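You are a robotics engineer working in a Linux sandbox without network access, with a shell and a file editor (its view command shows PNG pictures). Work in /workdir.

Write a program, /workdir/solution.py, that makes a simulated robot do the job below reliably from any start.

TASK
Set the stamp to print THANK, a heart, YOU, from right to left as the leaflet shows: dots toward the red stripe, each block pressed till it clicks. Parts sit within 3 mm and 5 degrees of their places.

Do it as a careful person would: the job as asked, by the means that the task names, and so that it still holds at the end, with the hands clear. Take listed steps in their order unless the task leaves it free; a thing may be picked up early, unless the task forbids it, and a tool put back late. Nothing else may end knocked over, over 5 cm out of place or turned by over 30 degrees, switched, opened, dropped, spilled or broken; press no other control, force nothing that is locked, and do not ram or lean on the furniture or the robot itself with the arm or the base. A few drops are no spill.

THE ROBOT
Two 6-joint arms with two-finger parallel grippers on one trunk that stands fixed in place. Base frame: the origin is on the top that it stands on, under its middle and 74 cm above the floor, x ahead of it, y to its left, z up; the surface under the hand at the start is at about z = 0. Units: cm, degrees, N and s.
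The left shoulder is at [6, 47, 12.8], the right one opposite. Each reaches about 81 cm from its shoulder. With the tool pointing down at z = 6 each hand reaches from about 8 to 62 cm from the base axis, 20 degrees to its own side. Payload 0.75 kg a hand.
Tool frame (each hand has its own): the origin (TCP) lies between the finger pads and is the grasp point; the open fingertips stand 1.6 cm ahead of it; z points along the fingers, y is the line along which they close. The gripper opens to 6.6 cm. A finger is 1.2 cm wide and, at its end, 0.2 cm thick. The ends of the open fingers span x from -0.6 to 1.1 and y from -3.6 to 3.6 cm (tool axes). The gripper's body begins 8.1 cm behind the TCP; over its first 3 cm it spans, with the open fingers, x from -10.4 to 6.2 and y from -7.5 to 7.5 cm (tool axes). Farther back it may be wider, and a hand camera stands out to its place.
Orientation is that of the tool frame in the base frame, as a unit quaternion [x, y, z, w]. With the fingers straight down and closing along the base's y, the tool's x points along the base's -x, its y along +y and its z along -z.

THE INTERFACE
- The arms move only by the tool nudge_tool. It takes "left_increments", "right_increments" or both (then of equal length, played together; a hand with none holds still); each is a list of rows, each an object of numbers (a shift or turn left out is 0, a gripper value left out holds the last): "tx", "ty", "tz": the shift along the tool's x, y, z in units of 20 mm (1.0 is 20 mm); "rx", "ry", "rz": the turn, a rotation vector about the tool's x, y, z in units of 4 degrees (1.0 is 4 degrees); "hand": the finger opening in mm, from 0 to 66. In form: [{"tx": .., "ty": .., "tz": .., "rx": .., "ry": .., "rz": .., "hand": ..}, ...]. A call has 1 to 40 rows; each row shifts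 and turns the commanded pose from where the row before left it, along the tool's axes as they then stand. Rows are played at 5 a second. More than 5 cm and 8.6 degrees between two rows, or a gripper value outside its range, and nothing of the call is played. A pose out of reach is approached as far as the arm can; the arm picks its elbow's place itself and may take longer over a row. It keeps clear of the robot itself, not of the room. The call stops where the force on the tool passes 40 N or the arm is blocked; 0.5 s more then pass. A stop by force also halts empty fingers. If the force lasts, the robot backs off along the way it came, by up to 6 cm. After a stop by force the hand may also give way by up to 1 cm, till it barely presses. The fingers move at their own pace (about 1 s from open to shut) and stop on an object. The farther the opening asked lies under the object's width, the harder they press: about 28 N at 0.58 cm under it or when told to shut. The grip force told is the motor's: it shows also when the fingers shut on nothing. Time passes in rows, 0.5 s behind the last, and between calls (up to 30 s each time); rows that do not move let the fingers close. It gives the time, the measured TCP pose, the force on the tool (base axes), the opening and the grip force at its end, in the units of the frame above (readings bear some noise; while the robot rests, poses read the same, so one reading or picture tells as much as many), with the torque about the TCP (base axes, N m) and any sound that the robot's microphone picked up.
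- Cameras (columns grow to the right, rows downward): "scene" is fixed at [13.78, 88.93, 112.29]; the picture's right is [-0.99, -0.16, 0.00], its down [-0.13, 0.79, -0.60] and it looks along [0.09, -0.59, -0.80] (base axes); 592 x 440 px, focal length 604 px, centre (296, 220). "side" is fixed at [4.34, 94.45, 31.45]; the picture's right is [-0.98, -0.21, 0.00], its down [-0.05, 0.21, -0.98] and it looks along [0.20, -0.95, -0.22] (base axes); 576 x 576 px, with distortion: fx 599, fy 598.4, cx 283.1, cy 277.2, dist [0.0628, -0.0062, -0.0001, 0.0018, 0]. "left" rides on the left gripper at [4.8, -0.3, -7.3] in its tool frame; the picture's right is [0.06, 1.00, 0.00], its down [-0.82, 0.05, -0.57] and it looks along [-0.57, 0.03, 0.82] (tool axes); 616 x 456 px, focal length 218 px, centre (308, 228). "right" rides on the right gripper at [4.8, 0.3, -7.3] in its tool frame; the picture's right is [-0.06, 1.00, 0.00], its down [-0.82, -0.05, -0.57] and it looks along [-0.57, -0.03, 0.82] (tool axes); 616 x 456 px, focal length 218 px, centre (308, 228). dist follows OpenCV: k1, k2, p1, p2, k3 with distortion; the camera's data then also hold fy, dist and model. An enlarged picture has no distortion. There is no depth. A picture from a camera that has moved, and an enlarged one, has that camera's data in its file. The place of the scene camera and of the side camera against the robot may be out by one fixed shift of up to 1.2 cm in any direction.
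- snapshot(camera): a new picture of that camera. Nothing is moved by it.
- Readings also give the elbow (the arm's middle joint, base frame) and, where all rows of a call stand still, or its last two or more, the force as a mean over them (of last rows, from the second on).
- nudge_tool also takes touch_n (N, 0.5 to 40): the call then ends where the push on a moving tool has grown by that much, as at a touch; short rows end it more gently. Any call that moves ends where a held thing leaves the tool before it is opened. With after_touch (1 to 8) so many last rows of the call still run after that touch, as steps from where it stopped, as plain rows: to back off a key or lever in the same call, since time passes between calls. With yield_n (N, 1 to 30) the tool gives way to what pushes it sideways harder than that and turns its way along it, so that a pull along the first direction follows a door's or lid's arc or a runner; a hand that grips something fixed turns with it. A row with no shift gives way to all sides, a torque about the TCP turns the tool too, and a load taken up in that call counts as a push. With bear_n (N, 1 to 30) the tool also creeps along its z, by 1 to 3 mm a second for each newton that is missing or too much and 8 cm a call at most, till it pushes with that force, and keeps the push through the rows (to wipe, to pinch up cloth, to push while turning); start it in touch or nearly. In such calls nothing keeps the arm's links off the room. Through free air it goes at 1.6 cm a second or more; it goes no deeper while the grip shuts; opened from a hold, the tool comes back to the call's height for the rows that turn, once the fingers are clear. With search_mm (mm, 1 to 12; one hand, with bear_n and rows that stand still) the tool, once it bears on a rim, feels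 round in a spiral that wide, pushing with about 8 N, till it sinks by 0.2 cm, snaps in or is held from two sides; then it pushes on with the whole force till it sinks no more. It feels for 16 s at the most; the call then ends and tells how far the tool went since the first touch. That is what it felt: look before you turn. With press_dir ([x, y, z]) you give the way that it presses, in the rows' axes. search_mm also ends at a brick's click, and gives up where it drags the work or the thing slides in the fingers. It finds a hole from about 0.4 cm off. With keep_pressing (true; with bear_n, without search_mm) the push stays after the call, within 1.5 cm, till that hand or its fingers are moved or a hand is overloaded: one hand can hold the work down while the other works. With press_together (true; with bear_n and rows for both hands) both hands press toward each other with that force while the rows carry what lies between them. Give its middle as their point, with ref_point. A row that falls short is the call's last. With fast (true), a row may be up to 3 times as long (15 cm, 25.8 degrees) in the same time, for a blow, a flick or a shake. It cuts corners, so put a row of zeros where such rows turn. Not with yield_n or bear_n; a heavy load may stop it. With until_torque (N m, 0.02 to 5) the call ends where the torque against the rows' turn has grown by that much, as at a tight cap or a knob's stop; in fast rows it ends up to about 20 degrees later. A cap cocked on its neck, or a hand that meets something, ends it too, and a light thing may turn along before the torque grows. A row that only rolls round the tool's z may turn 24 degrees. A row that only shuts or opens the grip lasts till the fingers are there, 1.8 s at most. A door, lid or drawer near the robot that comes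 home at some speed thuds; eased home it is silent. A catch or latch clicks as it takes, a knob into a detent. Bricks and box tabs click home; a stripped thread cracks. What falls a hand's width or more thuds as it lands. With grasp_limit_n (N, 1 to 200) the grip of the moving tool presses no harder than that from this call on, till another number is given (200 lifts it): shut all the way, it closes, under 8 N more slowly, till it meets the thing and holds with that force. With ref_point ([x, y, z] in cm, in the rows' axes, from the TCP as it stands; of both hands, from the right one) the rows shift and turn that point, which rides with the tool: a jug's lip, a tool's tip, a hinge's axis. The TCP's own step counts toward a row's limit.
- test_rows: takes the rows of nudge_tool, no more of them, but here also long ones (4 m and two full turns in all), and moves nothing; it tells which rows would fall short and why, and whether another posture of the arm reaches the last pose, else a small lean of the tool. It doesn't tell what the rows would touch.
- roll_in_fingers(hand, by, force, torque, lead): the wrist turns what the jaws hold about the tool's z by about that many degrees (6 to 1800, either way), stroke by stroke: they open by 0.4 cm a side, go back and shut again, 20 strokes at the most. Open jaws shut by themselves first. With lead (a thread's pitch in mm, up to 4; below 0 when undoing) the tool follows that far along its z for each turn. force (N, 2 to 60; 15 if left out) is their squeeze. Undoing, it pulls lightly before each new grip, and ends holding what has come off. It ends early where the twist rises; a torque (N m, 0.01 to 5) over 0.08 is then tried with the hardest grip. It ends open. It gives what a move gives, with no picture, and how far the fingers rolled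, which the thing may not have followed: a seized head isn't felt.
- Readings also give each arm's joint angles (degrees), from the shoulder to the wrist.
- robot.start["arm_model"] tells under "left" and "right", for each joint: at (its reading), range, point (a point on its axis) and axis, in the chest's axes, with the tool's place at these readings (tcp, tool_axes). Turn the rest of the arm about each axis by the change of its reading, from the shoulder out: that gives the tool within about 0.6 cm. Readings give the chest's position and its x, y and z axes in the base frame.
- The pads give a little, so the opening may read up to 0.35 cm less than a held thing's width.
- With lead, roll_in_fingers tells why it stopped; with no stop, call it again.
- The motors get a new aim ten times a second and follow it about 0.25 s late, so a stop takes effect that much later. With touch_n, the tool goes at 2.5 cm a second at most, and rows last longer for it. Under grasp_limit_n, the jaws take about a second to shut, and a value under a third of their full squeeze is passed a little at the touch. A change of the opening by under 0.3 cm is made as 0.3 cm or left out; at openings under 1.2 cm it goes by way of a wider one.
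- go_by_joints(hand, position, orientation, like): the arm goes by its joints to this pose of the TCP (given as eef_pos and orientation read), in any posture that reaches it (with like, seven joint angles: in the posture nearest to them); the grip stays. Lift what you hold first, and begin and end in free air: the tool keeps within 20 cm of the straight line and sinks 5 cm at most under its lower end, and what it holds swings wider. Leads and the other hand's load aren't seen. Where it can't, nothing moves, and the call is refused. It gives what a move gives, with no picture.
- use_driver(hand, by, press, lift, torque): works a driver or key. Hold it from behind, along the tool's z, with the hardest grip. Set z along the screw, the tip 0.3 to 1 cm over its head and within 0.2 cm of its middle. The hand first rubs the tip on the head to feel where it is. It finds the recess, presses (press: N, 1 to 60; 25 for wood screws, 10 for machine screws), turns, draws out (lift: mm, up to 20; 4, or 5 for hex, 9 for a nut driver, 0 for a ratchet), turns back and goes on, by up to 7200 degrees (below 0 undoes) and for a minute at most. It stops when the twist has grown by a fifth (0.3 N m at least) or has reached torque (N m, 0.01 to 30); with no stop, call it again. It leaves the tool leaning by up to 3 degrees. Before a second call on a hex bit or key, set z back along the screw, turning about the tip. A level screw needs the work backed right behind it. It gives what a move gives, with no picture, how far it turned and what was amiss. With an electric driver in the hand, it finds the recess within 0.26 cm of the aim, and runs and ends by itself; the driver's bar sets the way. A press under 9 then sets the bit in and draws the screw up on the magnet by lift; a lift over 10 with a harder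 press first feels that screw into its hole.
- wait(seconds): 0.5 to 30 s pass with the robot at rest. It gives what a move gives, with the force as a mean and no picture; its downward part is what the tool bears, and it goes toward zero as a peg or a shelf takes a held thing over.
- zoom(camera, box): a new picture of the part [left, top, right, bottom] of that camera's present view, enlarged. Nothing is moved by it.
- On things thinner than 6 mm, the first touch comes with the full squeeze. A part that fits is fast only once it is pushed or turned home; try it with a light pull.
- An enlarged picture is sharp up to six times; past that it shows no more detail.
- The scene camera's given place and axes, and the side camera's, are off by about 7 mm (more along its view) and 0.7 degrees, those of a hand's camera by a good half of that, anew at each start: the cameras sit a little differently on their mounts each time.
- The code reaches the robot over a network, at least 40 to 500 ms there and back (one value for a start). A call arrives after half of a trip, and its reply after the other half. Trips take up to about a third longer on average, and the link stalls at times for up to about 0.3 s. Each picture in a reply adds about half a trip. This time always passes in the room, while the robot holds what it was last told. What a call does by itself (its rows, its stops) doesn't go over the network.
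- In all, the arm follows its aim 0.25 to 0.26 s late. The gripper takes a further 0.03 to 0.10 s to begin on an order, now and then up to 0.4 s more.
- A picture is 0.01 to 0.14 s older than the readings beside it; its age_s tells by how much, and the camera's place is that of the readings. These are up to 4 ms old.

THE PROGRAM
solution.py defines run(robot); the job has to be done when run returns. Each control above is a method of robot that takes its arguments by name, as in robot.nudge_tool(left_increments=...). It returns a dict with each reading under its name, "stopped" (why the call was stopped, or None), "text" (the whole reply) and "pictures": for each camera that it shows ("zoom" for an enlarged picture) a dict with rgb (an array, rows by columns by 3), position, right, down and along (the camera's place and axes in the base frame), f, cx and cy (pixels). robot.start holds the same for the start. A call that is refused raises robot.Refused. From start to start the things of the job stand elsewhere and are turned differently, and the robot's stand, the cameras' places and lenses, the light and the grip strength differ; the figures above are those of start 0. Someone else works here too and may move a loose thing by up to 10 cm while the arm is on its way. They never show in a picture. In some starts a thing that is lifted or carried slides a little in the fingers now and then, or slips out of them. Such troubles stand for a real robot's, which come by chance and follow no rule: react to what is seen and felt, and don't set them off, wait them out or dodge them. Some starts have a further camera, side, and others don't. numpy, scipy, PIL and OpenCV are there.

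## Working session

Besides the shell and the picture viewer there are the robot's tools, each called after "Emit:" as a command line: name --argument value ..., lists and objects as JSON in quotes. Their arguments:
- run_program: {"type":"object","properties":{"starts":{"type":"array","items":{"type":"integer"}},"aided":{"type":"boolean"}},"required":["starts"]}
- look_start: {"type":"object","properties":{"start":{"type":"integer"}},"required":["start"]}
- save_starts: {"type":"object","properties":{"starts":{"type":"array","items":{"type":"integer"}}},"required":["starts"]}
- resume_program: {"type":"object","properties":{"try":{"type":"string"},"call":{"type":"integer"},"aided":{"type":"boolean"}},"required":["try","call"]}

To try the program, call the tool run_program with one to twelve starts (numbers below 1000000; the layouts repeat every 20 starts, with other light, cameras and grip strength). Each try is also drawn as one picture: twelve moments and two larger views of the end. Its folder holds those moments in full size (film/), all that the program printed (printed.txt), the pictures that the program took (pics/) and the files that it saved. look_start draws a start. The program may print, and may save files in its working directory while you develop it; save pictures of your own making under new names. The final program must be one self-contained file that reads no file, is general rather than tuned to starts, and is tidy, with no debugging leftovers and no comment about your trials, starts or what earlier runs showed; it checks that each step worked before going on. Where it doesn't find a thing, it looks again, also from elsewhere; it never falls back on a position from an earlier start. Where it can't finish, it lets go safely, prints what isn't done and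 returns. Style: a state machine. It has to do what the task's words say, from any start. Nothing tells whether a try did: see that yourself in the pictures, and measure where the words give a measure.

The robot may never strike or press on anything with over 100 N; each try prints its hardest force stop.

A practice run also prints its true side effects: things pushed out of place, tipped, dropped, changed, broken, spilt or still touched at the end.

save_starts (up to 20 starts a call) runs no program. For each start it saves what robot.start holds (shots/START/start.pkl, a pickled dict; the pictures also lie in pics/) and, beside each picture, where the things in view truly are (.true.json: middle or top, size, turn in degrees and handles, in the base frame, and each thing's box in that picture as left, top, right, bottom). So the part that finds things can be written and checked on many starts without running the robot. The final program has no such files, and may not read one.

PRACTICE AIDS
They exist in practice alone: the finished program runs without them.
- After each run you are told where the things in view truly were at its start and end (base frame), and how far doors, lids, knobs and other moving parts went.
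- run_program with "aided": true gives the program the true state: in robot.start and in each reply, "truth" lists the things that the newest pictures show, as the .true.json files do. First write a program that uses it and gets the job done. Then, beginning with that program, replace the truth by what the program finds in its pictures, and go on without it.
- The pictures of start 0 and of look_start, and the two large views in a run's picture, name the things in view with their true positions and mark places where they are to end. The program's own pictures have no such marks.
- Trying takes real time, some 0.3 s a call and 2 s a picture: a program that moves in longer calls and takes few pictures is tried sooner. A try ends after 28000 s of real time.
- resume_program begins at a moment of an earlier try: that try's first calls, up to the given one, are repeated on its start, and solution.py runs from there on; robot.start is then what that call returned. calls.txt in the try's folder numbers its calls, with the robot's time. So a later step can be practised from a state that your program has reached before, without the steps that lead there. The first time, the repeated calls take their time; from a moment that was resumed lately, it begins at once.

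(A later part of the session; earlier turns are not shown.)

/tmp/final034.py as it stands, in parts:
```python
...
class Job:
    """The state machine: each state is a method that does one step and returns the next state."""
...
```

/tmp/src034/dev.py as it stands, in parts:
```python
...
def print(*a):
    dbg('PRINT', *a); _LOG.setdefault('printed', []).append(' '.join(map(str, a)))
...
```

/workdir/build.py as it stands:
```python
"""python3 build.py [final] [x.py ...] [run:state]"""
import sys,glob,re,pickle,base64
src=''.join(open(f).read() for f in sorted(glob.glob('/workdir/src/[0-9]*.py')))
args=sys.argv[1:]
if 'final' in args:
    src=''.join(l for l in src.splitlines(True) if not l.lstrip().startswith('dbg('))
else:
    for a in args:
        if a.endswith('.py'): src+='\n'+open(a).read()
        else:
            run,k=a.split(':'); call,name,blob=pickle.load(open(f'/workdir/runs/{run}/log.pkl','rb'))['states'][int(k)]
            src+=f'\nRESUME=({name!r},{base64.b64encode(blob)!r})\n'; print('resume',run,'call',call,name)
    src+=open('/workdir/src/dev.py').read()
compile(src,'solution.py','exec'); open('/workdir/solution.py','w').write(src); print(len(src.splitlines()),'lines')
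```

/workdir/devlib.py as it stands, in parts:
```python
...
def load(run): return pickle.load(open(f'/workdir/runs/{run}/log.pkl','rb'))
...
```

Emit:
run_program --starts '[142,143,144,145,146,147,148,149,159,161,163,164]'

```text
start 142: the program ran to its end; ended at 1282 s after 912 calls; force stops 0; side effects: none; picture: runs/035_start142/film.png
truly, at the start (base frame, cm): letter a block middle [35.7, 29.3, 1.7], turned 66.0 degrees; heart type block middle [27.5, 20.3, 2.3], turned -90.0 degrees; letter k block middle [22.1, 35.7, 1.7], turned 80.0 degrees; letter n block middle [13.1, 22.7, 1.3], turned -143.0 degrees; letter h block middle [27.5, -14.3, 2.3], turned -90.0 degrees; letter o block middle [28.6, -18.5, 1.7], turned 90.0 degrees; letter t block middle [32.4, -21.9, 1.7], turned -79.0 degrees; letter u block middle [13.4, -9.1, 0.9], turned 26.0 degrees; letter y block middle [18.8, -29.4, 1.7], turned -21.0 degrees; blue project board middle [31.5, 3.0, 0.4], turned -90.0 degrees; brown type holder middle [23.0, 3.0, 1.9], turned -90.0 degrees; letter e block middle [27.5, 25.5, 2.3], turned -90.0 degrees; letter v block middle [20.0, -19.5, 2.3], turned -90.0 degrees; letter l block middle [20.0, 25.5, 2.3], turned -90.0 degrees; stamp leaflet middle [60.9, 2.3, 13.3], turned -91.0 degrees
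truly, at the end (base frame, cm): letter a block middle [23.2, -1.4, 3.5], turned -90.0 degrees; heart type block middle [23.2, 5.2, 3.5], turned -90.0 degrees; letter k block middle [23.2, 3.0, 3.5], turned -90.0 degrees; letter n block middle [23.2, 0.8, 3.5], turned -90.0 degrees; letter h block middle [23.2, -3.6, 3.5], turned -90.0 degrees; letter o block middle [23.2, 9.6, 3.5], turned -90.0 degrees; letter t block middle [23.2, -5.8, 3.5], turned -90.0 degrees; letter u block middle [23.2, 11.8, 3.5], turned -90.0 degrees; letter y block middle [23.2, 7.4, 3.5], turned -90.0 degrees; letter e block middle [27.5, 25.5, 2.3], turned -90.0 degrees; letter l block middle [20.0, 25.5, 2.3], turned -90.0 degrees; letter v block middle [20.0, -19.5, 2.3], turned -90.0 degrees
All nine blocks are set and have clicked.

start 143: the program ran to its end; ended at 1221 s after 921 calls; force stops 0; side effects: none; picture: runs/035_start143/film.png
truly, at the start (base frame, cm): letter a block middle [22.5, 25.7, 2.3], turned -90.0 degrees; heart type block middle [22.5, 15.3, 2.3], turned -90.0 degrees; letter k block middle [5.0, 24.4, 0.9], turned -180.0 degrees; letter n block middle [6.0, 8.0, 0.9], turned -158.0 degrees; letter h block middle [26.5, -14.3, 1.7], turned -10.0 degrees; letter o block middle [26.9, -26.7, 1.7], turned 12.0 degrees; letter t block middle [29.1, -32.9, 1.7], turned 91.0 degrees; letter u block middle [17.6, -20.2, 1.7], turned -58.0 degrees; letter y block middle [10.6, -29.0, 1.7], turned -176.0 degrees; blue project board middle [26.5, -2.0, 0.4], turned -90.0 degrees; brown type holder middle [18.0, -2.0, 1.9], turned -90.0 degrees; letter e block middle [22.5, 20.5, 2.3], turned -90.0 degrees; letter l block middle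 [15.0, 20.5, 2.3], turned -90.0 degrees; stamp leaflet middle [56.7, -3.9, 13.3], turned -94.0 degrees; letter v block middle [15.0, -24.5, 2.3], turned -90.0 degrees
truly, at the end (base frame, cm): letter a block middle [18.0, -6.5, 3.5], turned -90.0 degrees; heart type block middle [18.0, 0.1, 3.5], turned -90.0 degrees; letter k block middle [18.0, -2.1, 3.5], turned -90.0 degrees; letter n block middle [18.0, -4.3, 3.5], turned -91.0 degrees; letter h block middle [18.0, -8.7, 3.5], turned -90.0 degrees; letter o block middle [18.0, 4.5, 3.5], turned -90.0 degrees; letter t block middle [18.0, -10.9, 3.5], turned -90.0 degrees; letter u block middle [18.0, 6.7, 3.5], turned -90.0 degrees; letter y block middle [18.0, 2.3, 3.5], turned -90.0 degrees; letter e block middle [22.5, 20.5, 2.3], turned -90.0 degrees; letter v block middle [15.0, -24.5, 2.3], turned -90.0 degrees; letter l block middle [15.0, 20.5, 2.3], turned -90.0 degrees
All nine blocks are set and have clicked.

start 144: the program ran to its end; ended at 1418 s after 789 calls; force stops 0; side effects: none; picture: runs/035_start144/film.png
truly, at the start (base frame, cm): letter a block middle [29.9, 31.0, 1.7], turned -163.0 degrees; heart type block middle [24.6, 15.6, 1.7], turned -111.0 degrees; letter k block middle [15.5, 32.8, 1.7], turned 94.0 degrees; letter n block middle [15.0, 15.3, 2.3], turned -90.0 degrees; letter h block middle [22.5, -19.3, 2.3], turned -90.0 degrees; letter o block middle [22.5, -24.5, 2.3], turned -90.0 degrees; letter t block middle [27.3, -27.1, 1.7], turned 92.0 degrees; letter u block middle [7.9, -13.0, 0.9], turned 137.0 degrees; letter y block middle [8.3, -31.5, 0.9], turned -107.0 degrees; blue project board middle [26.5, -2.0, 0.4],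 turned -90.0 degrees; letter e block middle [22.5, 20.5, 2.3], turned -90.0 degrees; stamp leaflet middle [57.8, 2.8, 13.3], turned -89.0 degrees; letter v block middle [15.0, -24.5, 2.3], turned -90.0 degrees; brown type holder middle [18.0, -2.0, 1.9], turned -90.0 degrees; letter l block middle [15.0, 20.5, 2.3], turned -90.0 degrees
truly, at the end (base frame, cm): letter a block middle [18.1, -6.4, 3.5], turned -90.0 degrees; heart type block middle [18.1, 0.2, 3.5], turned -90.0 degrees; letter k block middle [18.1, -2.0, 3.5], turned -90.0 degrees; letter n block middle [18.1, -4.2, 3.5], turned -90.0 degrees; letter h block middle [18.1, -8.6, 3.5], turned -90.0 degrees; letter o block middle [22.5, -24.5, 2.3], turned -90.0 degrees; letter t block middle [18.1, -10.8, 3.5], turned -90.0 degrees; letter u block middle [7.9, -13.0, 0.9], turned 137.0 degrees; letter y block middle [8.3, -31.5, 0.9], turned 106.0 degrees; letter e block middle [22.5, 20.5, 2.3], turned -90.0 degrees; letter v block middle [15.0, -24.5, 2.3], turned -90.0 degrees; letter l block middle [15.0, 20.5, 2.3], turned -90.0 degrees
Not done: not set: Y, O, U (no way to take the block was found)

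start 145: the program ran to its end; ended at 1615 s after 965 calls; force stops 0; side effects: none; picture: runs/035_start145/film.png
truly, at the start (base frame, cm): letter a block middle [32.5, 25.7, 2.3], turned -90.0 degrees; heart type block middle [32.5, 15.3, 2.3], turned -90.0 degrees; letter k block middle [15.3, 27.6, 0.9], turned -93.0 degrees; letter n block middle [17.4, 6.3, 0.9], turned 87.0 degrees; letter h block middle [37.5, -16.1, 1.7], turned -168.0 degrees; letter o block middle [35.5, -23.5, 1.7], turned 120.0 degrees; letter t block middle [32.3, -35.2, 1.7], turned -71.0 degrees; letter u block middle [28.0, -20.2, 1.7], turned 68.0 degrees; letter y block middle [27.5, -28.3, 1.7], turned 164.0 degrees; letter e block middle [32.5, 20.5, 2.3], turned -90.0 degrees; letter v block middle [25.0, -24.5, 2.3], turned -90.0 degrees; brown type holder middle [28.0, -2.0, 1.9], turned -90.0 degrees; letter l block middle [25.0, 20.5, 2.3], turned -90.0 degrees; blue project board middle [36.5, -2.0, 0.4], turned -90.0 degrees; stamp leaflet middle [66.4, -2.7, 13.3], turned -86.0 degrees
truly, at the end (base frame, cm): letter a block middle [28.2, -6.2, 3.5], turned -90.0 degrees; heart type block middle [28.2, 0.4, 3.5], turned -90.0 degrees; letter k block middle [28.2, -1.8, 3.5], turned -90.0 degrees; letter n block middle [28.2, -4.0, 3.5], turned -90.0 degrees; letter h block middle [28.2, -8.4, 3.5], turned -90.0 degrees; letter o block middle [28.2, 4.8, 3.5], turned -90.0 degrees; letter t block middle [28.2, -10.6, 3.5], turned -90.0 degrees; letter u block middle [28.3, 7.0, 3.5], turned -90.0 degrees; letter y block middle [28.2, 2.6, 3.5], turned -90.0 degrees; letter v block middle [25.0, -24.5, 2.3], turned -90.0 degrees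; letter e block middle [32.5, 20.5, 2.3], turned -90.0 degrees; letter l block middle [25.0, 20.5, 2.3], turned -90.0 degrees
All nine blocks are set and have clicked.

start 146: the program ran to its end; ended at 1393 s after 1046 calls; force stops 0; side effects: none; picture: runs/035_start146/film.png
truly, at the start (base frame, cm): letter a block middle [25.7, 31.0, 1.7], turned -109.0 degrees; heart type block middle [22.1, 12.8, 1.7], turned 14.0 degrees; letter k block middle [18.6, 29.1, 1.7], turned -133.0 degrees; letter n block middle [16.9, 13.1, 1.7], turned 108.0 degrees; letter h block middle [24.2, -14.6, 1.7], turned -130.0 degrees; letter o block middle [27.5, -25.1, 1.7], turned 177.0 degrees; letter t block middle [22.8, -32.0, 1.7], turned 145.0 degrees; letter u block middle [7.3, -22.9, 0.9], turned -105.0 degrees; letter y block middle [15.4, -32.8, 1.7], turned -141.0 degrees; letter e block middle [22.5, 20.5, 2.3], turned -90.0 degrees; blue project board middle [26.5, -2.0, 0.4], turned -90.0 degrees; brown type holder middle [18.0, -2.0, 1.9], turned -90.0 degrees; letter l block middle [15.0, 20.5, 2.3], turned -90.0 degrees; letter v block middle [15.0, -24.5, 2.3], turned -90.0 degrees; stamp leaflet middle [57.8, -2.0, 13.3], turned -90.0 degrees
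truly, at the end (base frame, cm): letter a block middle [18.0, -6.2, 3.5], turned -90.0 degrees; heart type block middle [18.0, 0.4, 3.5], turned -90.0 degrees; letter k block middle [18.0, -1.8, 3.5], turned -90.0 degrees; letter n block middle [18.0, -4.0, 3.5], turned -90.0 degrees; letter h block middle [18.0, -8.4, 3.5], turned -90.0 degrees; letter o block middle [18.0, 4.8, 3.5], turned -90.0 degrees; letter t block middle [18.0, -10.6, 3.5], turned -90.0 degrees; letter u block middle [18.0, 7.0, 3.5], turned -90.0 degrees; letter y block middle [18.0, 2.6, 3.5], turned -90.0 degrees; letter e block middle [22.5, 20.5, 2.3], turned -90.0 degrees; letter v block middle [15.0, -24.5, 2.3], turned -90.0 degrees; letter l block middle [15.0, 20.5, 2.3], turned -90.0 degrees
All nine blocks are set and have clicked.

start 147: the program ran to its end; ended at 1304 s after 918 calls; force stops 0; side effects: none; picture: runs/035_start147/film.png
truly, at the start (base frame, cm): letter a block middle [42.1, 16.7, 1.7], turned -47.0 degrees; heart type block middle [36.7, 6.7, 1.7], turned -115.0 degrees; letter k block middle [25.2, 22.7, 1.7], turned -99.0 degrees; letter n block middle [30.4, 3.3, 1.7], turned 165.0 degrees; letter h block middle [37.0, -22.8, 1.7], turned -143.0 degrees; letter o block middle [32.5, -34.5, 2.3], turned -90.0 degrees; letter t block middle [38.2, -37.0, 1.7], turned -169.0 degrees; letter u block middle [20.3, -28.0, 1.7], turned 178.0 degrees; letter y block middle [27.9, -44.3, 1.7], turned -135.0 degrees; letter l block middle [25.0, 10.5, 2.3], turned -90.0 degrees; letter e block middle [32.5, 10.5, 2.3], turned -90.0 degrees; brown type holder middle [28.0, -12.0, 1.9], turned -90.0 degrees; blue project board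 middle [36.5, -12.0, 0.4], turned -90.0 degrees; letter v block middle [25.0, -34.5, 2.3], turned -90.0 degrees; stamp leaflet middle [64.8, -4.8, 13.3], turned -89.0 degrees
truly, at the end (base frame, cm): letter a block middle [28.1, -16.2, 3.5], turned -90.0 degrees; heart type block middle [28.1, -9.6, 3.5], turned -90.0 degrees; letter k block middle [28.1, -11.8, 3.5], turned -90.0 degrees; letter n block middle [28.1, -14.0, 3.5], turned -90.0 degrees; letter h block middle [28.1, -18.4, 3.5], turned -90.0 degrees; letter o block middle [28.1, -5.2, 3.5], turned -90.0 degrees; letter t block middle [28.1, -20.6, 3.5], turned -90.0 degrees; letter u block middle [28.1, -3.0, 3.5], turned -90.0 degrees; letter y block middle [28.1, -7.4, 3.5], turned -90.0 degrees; letter v block middle [25.0, -34.5, 2.3], turned -90.0 degrees; brown type holder middle [28.1, -11.8, 1.9], turned -90.0 degrees; letter e block middle [32.5, 10.5, 2.3], turned -90.0 degrees; letter l block middle [25.0, 10.5, 2.3], turned -90.0 degrees; blue project board middle [36.5, -12.0, 0.4], turned -90.0 degrees
truly, parts that move: teal box lid flap turns from 90 (shut) to 0 (open) degrees: 0 at the start, 0 to 0 on the way, 0 at the end
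All nine blocks are set and have clicked.

start 148: the program ran to its end; ended at 1773 s after 1084 calls; force stops 0; side effects: none; picture: runs/035_start148/film.png
truly, at the start (base frame, cm): letter a block middle [29.6, 22.7, 1.7], turned 83.0 degrees; heart type block middle [31.7, 10.4, 1.7], turned 77.0 degrees; letter k block middle [17.0, 26.3, 1.7], turned 166.0 degrees; letter n block middle [13.3, 12.1, 1.3], turned -154.0 degrees; letter h block middle [31.6, -22.1, 1.7], turned 59.0 degrees; letter o block middle [29.2, -29.2, 1.7], turned -14.0 degrees; letter t block middle [31.3, -33.6, 1.7], turned 75.0 degrees; letter u block middle [12.9, -17.6, 1.2], turned -167.0 degrees; letter y block middle [23.8, -35.7, 1.7], turned 17.0 degrees; letter e block middle [27.5, 15.5, 2.3], turned -90.0 degrees; letter l block middle [20.0, 15.5, 2.3], turned -90.0 degrees; blue project board middle [31.5, -7.0, 0.4], turned -90.0 degrees; brown type holder middle [23.0, -7.0, 1.9], turned -90.0 degrees; stamp leaflet middle [60.6, -2.4, 13.3], turned -90.0 degrees; letter v block middle [20.0, -29.5, 2.3], turned -90.0 degrees
truly, at the end (base frame, cm): letter a block middle [23.1, -11.0, 3.5], turned -90.0 degrees; heart type block middle [23.1, -4.4, 3.5], turned -90.0 degrees; letter k block middle [23.1, -6.6, 3.5], turned -90.0 degrees; letter n block middle [23.1, -8.8, 3.5], turned -90.0 degrees; letter h block middle [23.1, -13.2, 3.5], turned -90.0 degrees; letter o block middle [23.1, 0.0, 3.5], turned -90.0 degrees; letter t block middle [23.1, -15.4, 3.5], turned -90.0 degrees; letter u block middle [23.1, 2.2, 3.5], turned -90.0 degrees; letter y block middle [23.1, -2.2, 3.5], turned -90.0 degrees; letter v block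 middle [20.0, -29.5, 2.3], turned -90.0 degrees; letter e block middle [27.5, 15.5, 2.3], turned -90.0 degrees; letter l block middle [20.0, 15.5, 2.3], turned -90.0 degrees; blue project board middle [31.5, -7.0, 0.4], turned -90.0 degrees; brown type holder middle [23.1, -6.6, 1.9], turned -90.0 degrees
All nine blocks are set and have clicked.

start 149: the program ran to its end; ended at 1355 s after 995 calls; force stops 0; side effects: none; picture: runs/035_start149/film.png
truly, at the start (base frame, cm): letter a block middle [27.5, 20.7, 2.3], turned -90.0 degrees; heart type block middle [32.0, 8.3, 1.7], turned -93.0 degrees; letter k block middle [10.2, 17.2, 0.9], turned 86.0 degrees; letter n block middle [13.3, 1.6, 1.3], turned -105.0 degrees; letter h block middle [30.9, -25.9, 1.7], turned 24.0 degrees; letter o block middle [31.9, -31.6, 1.7], turned -55.0 degrees; letter t block middle [28.6, -39.1, 1.7], turned 91.0 degrees; letter u block middle [17.0, -25.3, 1.7], turned 166.0 degrees; letter y block middle [22.9, -40.8, 1.7], turned -103.0 degrees; letter v block middle [20.0, -29.5, 2.3], turned -90.0 degrees; stamp leaflet middle [59.5, -15.8, 13.3], turned -91.0 degrees; letter e block middle [27.5, 15.5, 2.3], turned -90.0 degrees
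truly, at the end (base frame, cm): letter a block middle [23.2, -11.0, 3.5], turned -90.0 degrees; heart type block middle [23.2, -4.4, 3.5], turned -90.0 degrees; letter k block middle [23.2, -6.6, 3.5], turned -90.0 degrees; letter n block middle [23.2, -8.8, 3.5], turned -90.0 degrees; letter h block middle [23.2, -13.2, 3.5], turned -90.0 degrees; letter o block middle [23.2, 0.0, 3.5], turned -90.0 degrees; letter t block middle [23.2, -15.4, 3.5], turned -90.0 degrees; letter u block middle [23.2, 2.2, 3.5], turned -90.0 degrees; letter y block middle [23.2, -2.2, 3.5], turned -90.0 degrees; letter v block middle [20.0, -29.5, 2.3], turned -90.0 degrees; letter e block middle [27.5, 15.5, 2.3], turned -90.0 degrees; letter l block middle [20.0, 15.5, 2.3], turned -90.0 degrees; stamp leaflet middle [59.5, -15.8, 13.3], turned -91.0 degrees; blue project board middle [31.5, -7.0, 0.4], turned -90.0 degrees; brown type holder middle [23.2, -6.6, 1.9], turned -90.0 degrees
All nine blocks are set and have clicked.

start 159: the program ran to its end; ended at 1607 s after 904 calls; force stops 0; side effects: none; picture: runs/035_start159/film.png
truly, at the start (base frame, cm): letter a block middle [30.1, 27.6, 1.7], turned 148.0 degrees; heart type block middle [24.8, 10.9, 1.7], turned -137.0 degrees; letter k block middle [11.1, 31.2, 1.7], turned -167.0 degrees; letter n block middle [10.4, 21.1, 1.7], turned -174.0 degrees; letter h block middle [25.5, -12.0, 1.7], turned -9.0 degrees; letter o block middle [22.9, -21.1, 1.7], turned -110.0 degrees; letter t block middle [22.5, -24.7, 2.3], turned -90.0 degrees; letter u block middle [7.4, -11.4, 0.9], turned -78.0 degrees; letter y block middle [6.4, -26.6, 0.9], turned 99.0 degrees; letter e block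 middle [22.5, 25.5, 2.3], turned -90.0 degrees; blue project board middle [26.5, 3.0, 0.4], turned -90.0 degrees; letter v block middle [15.0, -19.5, 2.3], turned -90.0 degrees; brown type holder middle [18.0, 3.0, 1.9], turned -90.0 degrees; letter l block middle [15.0, 25.5, 2.3], turned -90.0 degrees; stamp leaflet middle [55.4, -1.5, 13.3], turned -87.0 degrees
truly, at the end (base frame, cm): letter a block middle [18.2, -1.3, 3.5], turned -90.0 degrees; heart type block middle [18.1, 5.3, 3.5], turned -89.0 degrees; letter k block middle [18.1, 3.1, 3.5], turned -90.0 degrees; letter n block middle [18.1, 0.9, 3.5], turned -89.0 degrees; letter h block middle [18.2, -3.5, 3.5], turned -90.0 degrees; letter o block middle [18.1, 9.7, 3.5], turned -90.0 degrees; letter t block middle [18.2, -5.7, 3.5], turned -90.0 degrees; letter u block middle [18.1, 11.9, 3.5], turned -90.0 degrees; letter y block middle [18.1, 7.5, 3.5], turned -89.0 degrees; letter e block middle [22.5, 25.5, 2.3], turned -90.0 degrees; letter l block middle [15.0, 25.5, 2.3], turned -90.0 degrees; letter v block middle [15.0, -19.5, 2.3], turned -90.0 degrees
All nine blocks are set and have clicked.

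start 161: the program ran to its end; ended at 1500 s after 884 calls; force stops 0; side effects: none; picture: runs/035_start161/film.png
truly, at the start (base frame, cm): letter a block middle [22.5, 30.7, 2.3], turned -90.0 degrees; heart type block middle [22.5, 20.3, 2.3], turned -90.0 degrees; letter k block middle [5.1, 31.3, 0.9], turned -156.0 degrees; letter n block middle [8.0, 20.1, 0.9], turned -158.0 degrees; letter h block middle [25.3, -9.6, 1.7], turned 43.0 degrees; letter o block middle [24.7, -21.2, 1.7], turned -179.0 degrees; letter t block middle [22.8, -30.2, 1.7], turned 115.0 degrees; letter u block middle [6.9, -11.3, 0.9], turned -175.0 degrees; letter y block middle [9.4, -23.2, 1.5], turned -180.0 degrees; letter e block middle [22.5, 25.5, 2.3], turned -90.0 degrees; blue project board middle [26.5, 3.0, 0.4], turned -90.0 degrees; brown type holder middle [18.0, 3.0, 1.9], turned -90.0 degrees; letter l block middle [15.0, 25.5, 2.3], turned -90.0 degrees; letter v block middle [15.0, -19.5, 2.3], turned -90.0 degrees; stamp leaflet middle [55.8, -1.0, 13.3], turned -93.0 degrees
truly, at the end (base frame, cm): letter a block middle [18.2, -1.5, 3.5], turned -89.0 degrees; heart type block middle [18.2, 5.1, 3.5], turned -89.0 degrees; letter k block middle [18.2, 2.9, 3.5], turned -89.0 degrees; letter n block middle [18.2, 0.7, 3.5], turned -89.0 degrees; letter h block middle [18.3, -3.7, 3.5], turned -89.0 degrees; letter o block middle [18.1, 9.5, 3.5], turned -89.0 degrees; letter t block middle [18.3, -5.9, 3.5], turned -90.0 degrees; letter u block middle [18.1, 11.7, 3.5], turned -89.0 degrees; letter y block middle [18.1, 7.3, 3.5], turned -89.0 degrees; letter e block middle [22.5, 25.5, 2.3], turned -90.0 degrees; letter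 l block middle [15.0, 25.5, 2.3], turned -90.0 degrees; letter v block middle [15.0, -19.5, 2.3], turned -90.0 degrees
All nine blocks are set and have clicked.

start 163: the program ran to its end; ended at 1306 s after 961 calls; force stops 0; side effects: none; picture: runs/035_start163/film.png
truly, at the start (base frame, cm): letter a block middle [22.5, 25.7, 2.3], turned -90.0 degrees; heart type block middle [22.5, 15.3, 2.3], turned -90.0 degrees; letter k block middle [5.0, 24.4, 0.9], turned -180.0 degrees; letter n block middle [6.0, 8.0, 0.9], turned -158.0 degrees; letter h block middle [26.5, -14.3, 1.7], turned -10.0 degrees; letter o block middle [26.9, -26.7, 1.7], turned 12.0 degrees; letter t block middle [29.1, -32.9, 1.7], turned 91.0 degrees; letter u block middle [17.6, -20.2, 1.7], turned -58.0 degrees; letter y block middle [10.6, -29.0, 1.7], turned -176.0 degrees; blue project board middle [26.5, -2.0, 0.4], turned -90.0 degrees; brown type holder middle [18.0, -2.0, 1.9], turned -90.0 degrees; letter e block middle [22.5, 20.5, 2.3], turned -90.0 degrees; letter v block middle [15.0, -24.5, 2.3], turned -90.0 degrees; letter l block middle [15.0, 20.5, 2.3], turned -90.0 degrees; stamp leaflet middle [56.7, -3.9, 13.3], turned -94.0 degrees
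truly, at the end (base frame, cm): letter a block middle [18.0, -6.5, 3.5], turned -90.0 degrees; heart type block middle [18.0, 0.1, 3.5], turned -90.0 degrees; letter k block middle [18.0, -2.1, 3.5], turned -90.0 degrees; letter n block middle [18.0, -4.3, 3.5], turned -90.0 degrees; letter h block middle [18.0, -8.7, 3.5], turned -90.0 degrees; letter o block middle [18.0, 4.5, 3.5], turned -90.0 degrees; letter t block middle [18.1, -10.9, 3.5], turned -90.0 degrees; letter u block middle [18.0, 6.7, 3.5], turned -90.0 degrees; letter y block middle [18.0, 2.3, 3.5], turned -90.0 degrees; letter v block middle [15.0, -24.5, 2.3], turned -90.0 degrees; letter e block middle [22.5, 20.5, 2.3], turned -90.0 degrees; letter l block middle [15.0, 20.5, 2.3], turned -90.0 degrees
All nine blocks are set and have clicked.

start 164: the program ran to its end; ended at 1673 s after 1001 calls; force stops 0; side effects: none; picture: runs/035_start164/film.png
truly, at the start (base frame, cm): letter a block middle [29.9, 31.0, 1.7], turned -163.0 degrees; heart type block middle [24.6, 15.6, 1.7], turned -111.0 degrees; letter k block middle [15.5, 32.8, 1.7], turned 94.0 degrees; letter n block middle [15.0, 15.3, 2.3], turned -90.0 degrees; letter h block middle [22.5, -19.3, 2.3], turned -90.0 degrees; letter o block middle [22.5, -24.5, 2.3], turned -90.0 degrees; letter t block middle [27.3, -27.1, 1.7], turned 92.0 degrees; letter u block middle [7.9, -13.0, 0.9], turned 137.0 degrees; letter y block middle [8.3, -31.5, 0.9], turned -107.0 degrees; letter e block middle [22.5, 20.5, 2.3], turned -90.0 degrees; blue project board middle [26.5, -2.0, 0.4], turned -90.0 degrees; stamp leaflet middle [57.8, 2.8, 13.3], turned -89.0 degrees; letter v block middle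 [15.0, -24.5, 2.3], turned -90.0 degrees; letter l block middle [15.0, 20.5, 2.3], turned -90.0 degrees; brown type holder middle [18.0, -2.0, 1.9], turned -90.0 degrees
truly, at the end (base frame, cm): letter a block middle [18.2, -6.1, 3.5], turned -90.0 degrees; heart type block middle [18.2, 0.5, 3.5], turned -90.0 degrees; letter k block middle [18.2, -1.7, 3.5], turned -90.0 degrees; letter n block middle [18.2, -3.9, 3.5], turned -90.0 degrees; letter h block middle [18.1, -8.3, 3.5], turned -90.0 degrees; letter o block middle [18.2, 4.9, 3.5], turned -90.0 degrees; letter t block middle [18.1, -10.5, 3.5], turned -90.0 degrees; letter u block middle [18.2, 7.1, 3.5], turned -90.0 degrees; letter y block middle [18.2, 2.7, 3.5], turned -90.0 degrees; letter e block middle [22.5, 20.5, 2.3], turned -90.0 degrees; letter v block middle [15.0, -24.5, 2.3], turned -90.0 degrees; letter l block middle [15.0, 20.5, 2.3], turned -90.0 degrees
All nine blocks are set and have clicked.
```

```bash
cd /workdir; python3 - <<'E'
import glob,json,numpy as np
calls=[l.split() for l in open('/workdir/runs/035_start144/calls.txt')]
s=''.join({'nudge_tool':'n','test_rows':'t','zoom':'z','snapshot':'s'}[c[3]] for c in calls)
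for i in range(560,len(s),60): print(i+1,calls[i][1],s[i:i+60])
E
ls runs/035_start144/film; ls runs/035_start144/pics | sort -n | tail -4; cat runs/035_start144/pics/$(ls runs/035_start144/pics | sort -n | grep json | tail -1)
```

```text
561 784.1 zsnznnnnnnnztnsznnnnnnnnztnzsnznnnnnnnztnstnsznnnnnnnsznnnnn
621 853.0 nnnnnnnnnntntnzsttttttttttttttttttttttttttttttttnntnztnztnst
681 1098.8 nstnstnstnstnstntnstnstnstnstnstnstnztnztntnztnztnztnztnztnz
741 1236.1 tnztnztnztnztnzsttttttttttttttttttttttttttttttttn
00_0s.png
01_34s.png
02_90s.png
03_130s.png
04_222s.png
05_314s.png
06_495s.png
07_692s.png
08_852s.png
09_1011s.png
10_1247s.png
11_1418s.png
811_zoom.json
811_zoom.png
812_right.json
812_right.png
{"position": [12.77, -30.19, 14.45], "right": [-0.0122, 0.9999, 0.0057], "down": [0.9954, 0.0126, -0.0955], "along": [-0.0957, 0.0045, -0.9954], "f": 217.5, "cx": 308.0, "cy": 228.0, "age_s": 0.034}
```

View /workdir/runs/035_start144/film.png

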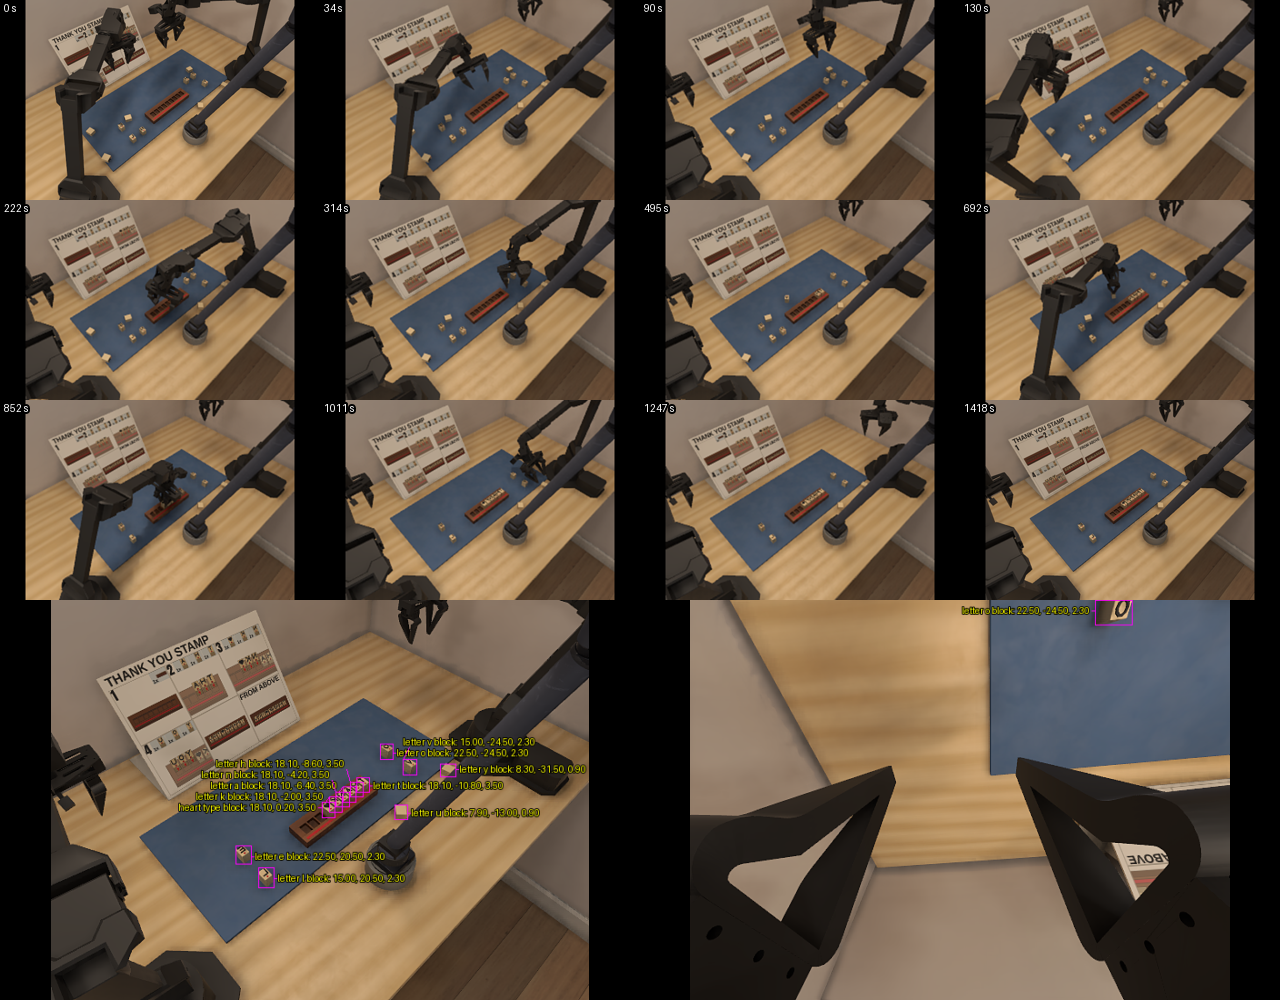

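```bash
cd /workdir && ls runs/035_start144/pics | sort -n | grep png | tail -42 | tr '\n' ' '; sed -n '630,642p;666,674p;752,760p;786,790p' runs/035_start144/calls.txt | tr '\n' '|'; python3 - <<'E'
import glob,json,cv2,numpy as np
fs=sorted(glob.glob('/workdir/runs/035_start144/pics/*.png'),key=lambda f:int(f.split('/')[-1].split('_')[0]))
sel=[fs[i] for i in (-31,-30,-29,-28,-27,-4,-3,-2,-1)]
ims=[]
for f in sel:
    im=cv2.resize(cv2.imread(f),(462,342),interpolation=cv2.INTER_AREA); j=json.load(open(f[:-3]+'json')); cv2.putText(im,f.split('/')[-1]+str(j['position']),(4,18),0,.55,(0,255,255),1); ims.append(im)
cv2.imwrite('/tmp/m.png',np.vstack([np.hstack(ims[i:i+3]) for i in (0,3,6)]))
E
```

```text
622_left.png 623_zoom.png 633_zoom.png 636_zoom.png 637_left.png 639_zoom.png 647_zoom.png 650_left.png 653_left.png 654_zoom.png 662_left.png 663_zoom.png 684_zoom.png 685_right.png 726_zoom.png 729_zoom.png 732_right.png 735_right.png 738_right.png 741_right.png 744_right.png 747_right.png 753_left.png 756_left.png 759_left.png 762_left.png 765_left.png 768_left.png 771_zoom.png 775_zoom.png 780_zoom.png 783_zoom.png 786_zoom.png 789_zoom.png 792_zoom.png 795_zoom.png 798_zoom.png 801_zoom.png 805_zoom.png 808_zoom.png 811_zoom.png 812_right.png 630 863.3 s nudge_tool|631 864.2 s test_rows|632 869.8 s nudge_tool|633 869.9 s test_rows|634 873.5 s nudge_tool|635 873.6 s zoom|636 874.4 s snapshot|637 876.0 s test_rows|638 877.1 s test_rows|639 885.3 s test_rows|640 890.9 s test_rows|641 894.0 s test_rows|642 896.7 s test_rows|666 1051.0 s test_rows|667 1059.2 s test_rows|668 1066.3 s test_rows|669 1074.0 s nudge_tool|670 1075.8 s nudge_tool|671 1076.0 s test_rows|672 1084.0 s nudge_tool|673 1084.1 s zoom|674 1085.3 s test_rows|752 1251.6 s zoom|753 1253.6 s test_rows|754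 1261.0 s nudge_tool|755 1261.1 s zoom|756 1261.7 s snapshot|757 1263.4 s test_rows|758 1264.4 s test_rows|759 1271.7 s test_rows|760 1281.6 s test_rows|786 1408.0 s test_rows|787 1413.8 s test_rows|788 1413.9 s test_rows|789 1417.5 s nudge_tool|
```

View /tmp/m.png

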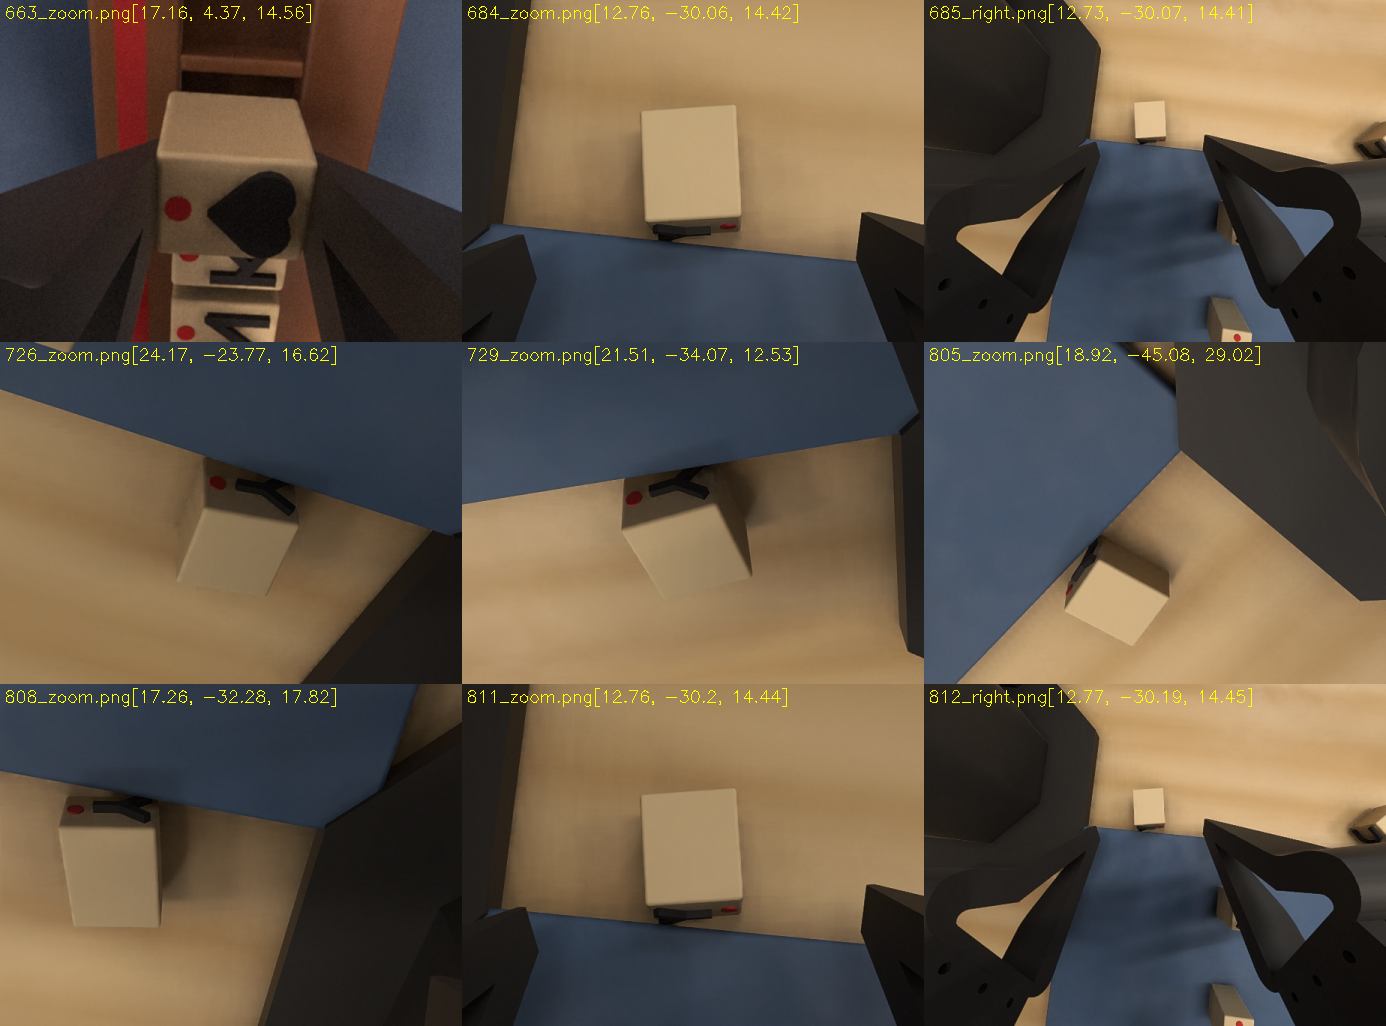

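```bash
cd /workdir && cat > x10.py <<'E'

_init = Job.__init__
def _init2(self, robot):
    _init(self, robot); self.home = 6
Job.__init__ = _init2
E
python3 build.py x10.py
```

```text
2077 lines
```

Emit:
resume_program --try "035_start144" --call 630

```text
start 144: the program ran to its end; ended at 1768 s after 548 calls; force stops 0; side effects: none; picture: runs/036_start144/film.png
truly, at the start (base frame, cm): letter a block middle [29.9, 31.0, 1.7], turned -163.0 degrees; heart type block middle [24.6, 15.6, 1.7], turned -111.0 degrees; letter k block middle [15.5, 32.8, 1.7], turned 94.0 degrees; letter n block middle [15.0, 15.3, 2.3], turned -90.0 degrees; letter h block middle [22.5, -19.3, 2.3], turned -90.0 degrees; letter o block middle [22.5, -24.5, 2.3], turned -90.0 degrees; letter t block middle [27.3, -27.1, 1.7], turned 92.0 degrees; letter u block middle [7.9, -13.0, 0.9], turned 137.0 degrees; letter y block middle [8.3, -31.5, 0.9], turned -107.0 degrees; blue project board middle [26.5, -2.0, 0.4], turned -90.0 degrees; letter e block middle [22.5, 20.5, 2.3], turned -90.0 degrees; stamp leaflet middle [57.8, 2.8, 13.3], turned -89.0 degrees; letter v block middle [15.0, -24.5, 2.3], turned -90.0 degrees; brown type holder middle [18.0, -2.0, 1.9], turned -90.0 degrees; letter l block middle [15.0, 20.5, 2.3], turned -90.0 degrees
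truly, at the end (base frame, cm): letter a block middle [18.1, -6.4, 3.5], turned -90.0 degrees; heart type block middle [18.2, 0.2, 3.5], turned -90.0 degrees; letter k block middle [18.2, -2.0, 3.5], turned -90.0 degrees; letter n block middle [18.1, -4.2, 3.5], turned -90.0 degrees; letter h block middle [18.1, -8.6, 3.5], turned -90.0 degrees; letter o block middle [18.2, 4.6, 3.5], turned -90.0 degrees; letter t block middle [18.1, -10.8, 3.5], turned -90.0 degrees; letter u block middle [18.2, 6.8, 3.5], turned -90.0 degrees; letter y block middle [18.2, 2.4, 3.5], turned -90.0 degrees; letter e block middle [22.5, 20.5, 2.3], turned -90.0 degrees; letter v block middle [15.0, -24.5, 2.3], turned -90.0 degrees; letter l block middle [15.0, 20.5, 2.3], turned -90.0 degrees
real 799 cpu 252 views 145 All nine blocks are set and have clicked.
```

```bash
cd /workdir; grep -v "creep\|step\|press \|held fit\|== \|no way$\|new block" runs/036_start144/dev.txt | sed 's/< test_rows None \["right hand would fall short: row/T/; s/the arm would meet the robot.s body/BODY/; s/no clear posture.*//' | cut -c1-125 | awk '/pick Y/{f=1} f' | sed -n 1,75p
```

```text
[342 1520s] pick Y left lean 0 2.4 4.4 0.86 goal None
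[345 1525s]    view 100 Y [30.35  7.17  2.23] [-0. -0.  1.] tilt 0 Y
[346 1525s]    approach True False 0.17 0.19 True
[348 1527s]    near (array([-0.02,  0.02, -0.01]), 0)
[354 1534s]    at [0.11 0.03 0.02] gripped 2.27
[356 1535s]    held 103 [0.14 0.   1.82] moved [ 0.05  0.03 -0.01] [ 0.02 -0.1   0.14]
[359 1545s]    overview [17.45 -1.86  2.95] [  0.12  -0.24 -89.16] 0.97 197
[362 1549s]    holder 105 [17.56 -1.88  2.98] [ -0.28  -0.19 -89.02] 0.98 279
[363 1549s]    held 106 [0.14 0.   2.18] moved [ 0.01 -0.    0.36] [ 0.05  1.47 -0.14]
[371 1558s]    holder 107 [17.53 -1.88  2.97] [ -0.34  -0.24 -89.04] 0.95 244
[372 1558s]    held 108 [ 0.14 -0.    2.21] moved [ 0.   -0.    0.04] [-0.05 -0.54  0.03]
[378 1566s]    MISS [ 2.21  0.55 -0.09]
[381 1568s]    held 109 [ 0.14 -0.    2.21] moved [-0. -0. -0.] [-0.03 -0.07  0.01]
[384 1571s]    holder 110 [17.56 -1.89  3.  ] [ -0.25  -0.2  -89.07] 0.97 275
[385 1571s]    held 111 [ 0.14 -0.    2.17] moved [-0.   -0.   -0.04] [0.09 0.82 0.03]
[393 1580s]    holder 112 [17.53 -1.89  2.97] [ -0.33  -0.25 -89.06] 0.96 251
[394 1580s]    held 113 [ 0.15 -0.    2.22] moved [0.   0.   0.04] [-0.22 -0.83 -0.06]
[405 1592s]   < nudge_tool None ['heard: snap']
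[409 1598s] SET Y
[409 1598s] pick O right lean 0 2.4 4.4 2.37 goal None
[414 1607s]    view 114 O [ 22.42 -24.38   2.22] [ 0. -0.  1.] tilt 0 O
[415 1607s]    approach True False 0.07 0.16 True
[417 1609s]    near (array([ 0.03, -0.02,  0.01]), 0)
[423 1616s]    at [ 0.02 -0.07 -0.  ] gripped 2.27
[425 1617s]    held 117 [ 0.16 -0.01  1.85] moved [-0.03 -0.07 -0.01] [-0.2  -0.47  0.13]
[428 1621s]    overview [17.51 -1.91  2.96] [ -0.82   0.69 -88.97] 0.91 196
[431 1625s]    holder 119 [17.5  -1.71  2.95] [  0.02   0.01 -89.01] 0.94 127
[432 1625s]    held 120 [ 0.16 -0.    1.89] moved [-0.    0.    0.04] [-0.15 -0.8  -0.14]
[440 1633s]    holder 121 [17.51 -1.89  2.96] [ -0.04  -0.03 -89.  ] 0.95 117
[441 1633s]    held 122 [ 0.16 -0.    1.88] moved [ 0.   -0.   -0.01] [ 0.01 -0.05  0.08]
[453 1645s]   < nudge_tool None ['heard: snap']
[457 1650s] SET O
[457 1650s] pick U right lean 38 2.4 3.6 3.01 goal [26.46 -0.76  2.2 ]
[460 1657s]    view 123 U [  7.44 -13.1    0.86] [ 0.72 -0.7  -0.  ] tilt 0 U
[461 1657s]    approach True False 0.12 0.19 True
[463 1659s]    near (array([ 0.03,  0.01, -0.  ]), 0)
[470 1666s]    at [0.06 0.13 0.05] gripped 2.27
[472 1668s]    held 126 [ 0.2  -0.01  1.24] moved [ 0.06  0.14 -0.1 ] [-0.67 -0.24  0.1 ]
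[476 1677s]    held 128 [ 0.19 -0.01  1.23] moved [-0.01 -0.   -0.01] [0.09 0.96 0.06]
[481 1683s]    down [-0.07 -0.05  0.09] [-8.2 -8.3  4.8]
[485 1688s]    view 129 U [26.38 -0.76  2.1 ] [ 0. -0.  1.] tilt 0 U
[485 1688s] pick U left lean 0 2.4 4.4 0.98 goal None
[490 1699s]    view 130 U [26.43 -0.84  2.18] [0. 0. 1.] tilt 0 U
[491 1699s]    approach True False 0.12 0.13 True
[493 1701s]    near (array([-0.  , -0.  ,  0.03]), 0)
[500 1708s]    at [-0.08  0.01 -0.03] gripped 2.27
[502 1710s]    held 133 [0.36 0.   1.89] moved [0.09 0.   0.01] [ 0.15 -0.53 -0.08]
[505 1716s]    overview [17.54 -1.71  2.93] [ -0.46  -0.59 -89.01] 0.76 145
[508 1721s]    holder 135 [17.67 -1.86  2.98] [ -0.13  -0.16 -89.15] 0.97 208
[509 1721s]    held 136 [ 0.36 -0.    2.19] moved [-0.  -0.   0.3] [-0.03 -0.33 -0.13]
[517 1729s]    holder 137 [17.65 -1.82  2.99] [ -0.25  -0.27 -89.14] 0.97 200
[518 1729s]    held 138 [ 0.36 -0.    2.23] moved [ 0.   -0.    0.04] [-0.06 -0.59  0.01]
[528 1741s]   < nudge_tool None ['heard: snap']
[532 1746s] SET U
[538 1758s]    final 140 8 U [ 0.04 -0.03  0.6 ]
[538 1758s]    final 140 6 Y [-0.06 -0.    0.31]
[538 1758s]    final 140 7 O [-0.03 -0.01  0.35]
[542 1760s]    final 142 3 N [0.82 0.07 0.29]
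[542 1760s]    final 142 4 K [0.8 0.  0.4]
[542 1760s]    final 142 5 heart [ 0.84 -0.    0.77]
[546 1762s]    final 144 0 T [ 0.09 -0.    0.19]
[546 1762s]    final 144 1 H [0.09 0.03 0.14]
[546 1762s]    final 144 2 A [ 0.2  -0.05  0.6 ]
[548 1768s] PRINT All nine blocks are set and have clicked.
```

```bash
cd /workdir && grep -v "creep\|step\|press \|held fit\|== \|no way$\|new block" runs/036_start144/dev.txt | sed 's/< test_rows None \["right hand would fall short: row/T/; s/the arm would meet the robot.s body/BODY/; s/no clear posture.*//; s/goal.*//' | cut -c1-110 | awk '/pick Y left lean 0/{exit} /pick None/{f=1} f' > /tmp/l.txt; wc -l /tmp/l.txt; sed -n 1,22p /tmp/l.txt; echo ...; grep "SETBACK\|approach\|gripped" /tmp/l.txt; grep -c "^.*T " /tmp/l.txt; grep "view.*\[ *[78]\.[0-9]* *-3[01]" runs/036_start144/dev.txt | cut -c1-100
```

```text
57 /tmp/l.txt
[148 1112s] pick None right lean 38 2.4 4.4 3.03 
[151 1117s]    view 46 None [  7.82 -31.82   0.11] [ 0.95  0.18 -0.25] tilt 14 None
[152 1117s]    approach True False 0.92 14.37 False
[152 1117s] pick None right lean 15 2.4 4.4 1.79 
[153 1117s]   T 8 (row 8: BODY; short by 2.8 cm and 1.0 degrees; 
[153 1117s] pick None right lean 15 2.4 4.4 1.79 
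[154 1117s]   T 33 (row 33: BODY; short by 3.6 cm and 1.0 degrees; 
[154 1117s] pick None right lean 0 2.4 4.4 1.87 
[155 1117s]   T 9, 12 (row 9: BODY; short by 0.4 cm and 4.0 degrees; 
[155 1117s] pick None right lean 0 2.4 4.4 1.95 
[156 1117s]   T 25, 26, 27, 28, 29, 30, 31, 32, 33 (row 25: BODY; short by 0.1 cm and 6.0 degrees; 
[156 1117s] pick None right lean 30 2.4 4.4 2.35 
[159 1146s]    view 48 nothing at [  7.82 -31.82   0.11]
[159 1146s]    approach False False 0.0 0.0 True
[162 1150s]    view 49 nothing at [  7.82 -31.82   0.11]
[165 1154s]    view 50 nothing at [  7.82 -31.82   0.11]
[208 1257s]    view 63 nothing at [  8.38 -31.55   0.89]
[211 1265s]    view 64 None [  8.46 -31.74   1.03] [0.98 0.18 0.  ] tilt 0 None
[214 1271s]    view 65 nothing at [  8.46 -31.74   1.03]
[217 1277s]    view 66 None [  8.24 -31.8    0.84] [ 0.99  0.16 -0.  ] tilt 0 None
[220 1282s]    view 67 nothing at [  8.24 -31.8    0.84]
[223 1285s]    view 68 None [  8.26 -31.69   0.86] [ 0.98  0.18 -0.  ] tilt 0 None
...
[152 1117s]    approach True False 0.92 14.37 False
[159 1146s]    approach False False 0.0 0.0 True
[239 1333s]    approach True False 0.13 0.06 True
[247 1342s]    at [-0.01  0.01  0.02] gripped 2.9
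[268 1376s]    approach True False 0.09 0.04 True
[276 1385s]    at [ 0.07 -0.01  0.06] gripped 2.27
10
[126 1073s]    view 38 nothing at [  8.32 -31.59   0.81]
[129 1080s]    view 39 None [  8.42 -31.71   1.01] [ 0.98  0.18 -0.  ] tilt 0 None
[132 1086s]    view 40 None [  8.29 -31.65   0.94] [ 0.98  0.18 -0.  ] tilt 0 None
[135 1090s]    view 41 None [  8.25 -31.69   0.89] [0.98 0.18 0.  ] tilt 0 None
[138 1093s]    view 42 None [  8.24 -31.76   0.87] [ 0.98  0.18 -0.  ] tilt 0 None
[141 1098s]    view 43 None [  8.25 -31.66   0.91] [ 0.99  0.17 -0.  ] tilt 0 None
[151 1117s]    view 46 None [  7.82 -31.82   0.11] [ 0.95  0.18 -0.25] tilt 14 None
[159 1146s]    view 48 nothing at [  7.82 -31.82   0.11]
[162 1150s]    view 49 nothing at [  7.82 -31.82   0.11]
[165 1154s]    view 50 nothing at [  7.82 -31.82   0.11]
[208 1257s]    view 63 nothing at [  8.38 -31.55   0.89]
[211 1265s]    view 64 None [  8.46 -31.74   1.03] [0.98 0.18 0.  ] tilt 0 None
[214 1271s]    view 65 nothing at [  8.46 -31.74   1.03]
[217 1277s]    view 66 None [  8.24 -31.8    0.84] [ 0.99  0.16 -0.  ] tilt 0 None
[220 1282s]    view 67 nothing at [  8.24 -31.8    0.84]
[223 1285s]    view 68 None [  8.26 -31.69   0.86] [ 0.98  0.18 -0.  ] tilt 0 None
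[238 1333s]    view 71 None [  8.34 -31.69   0.75] [0.98 0.18 0.  ] tilt 0 None
```

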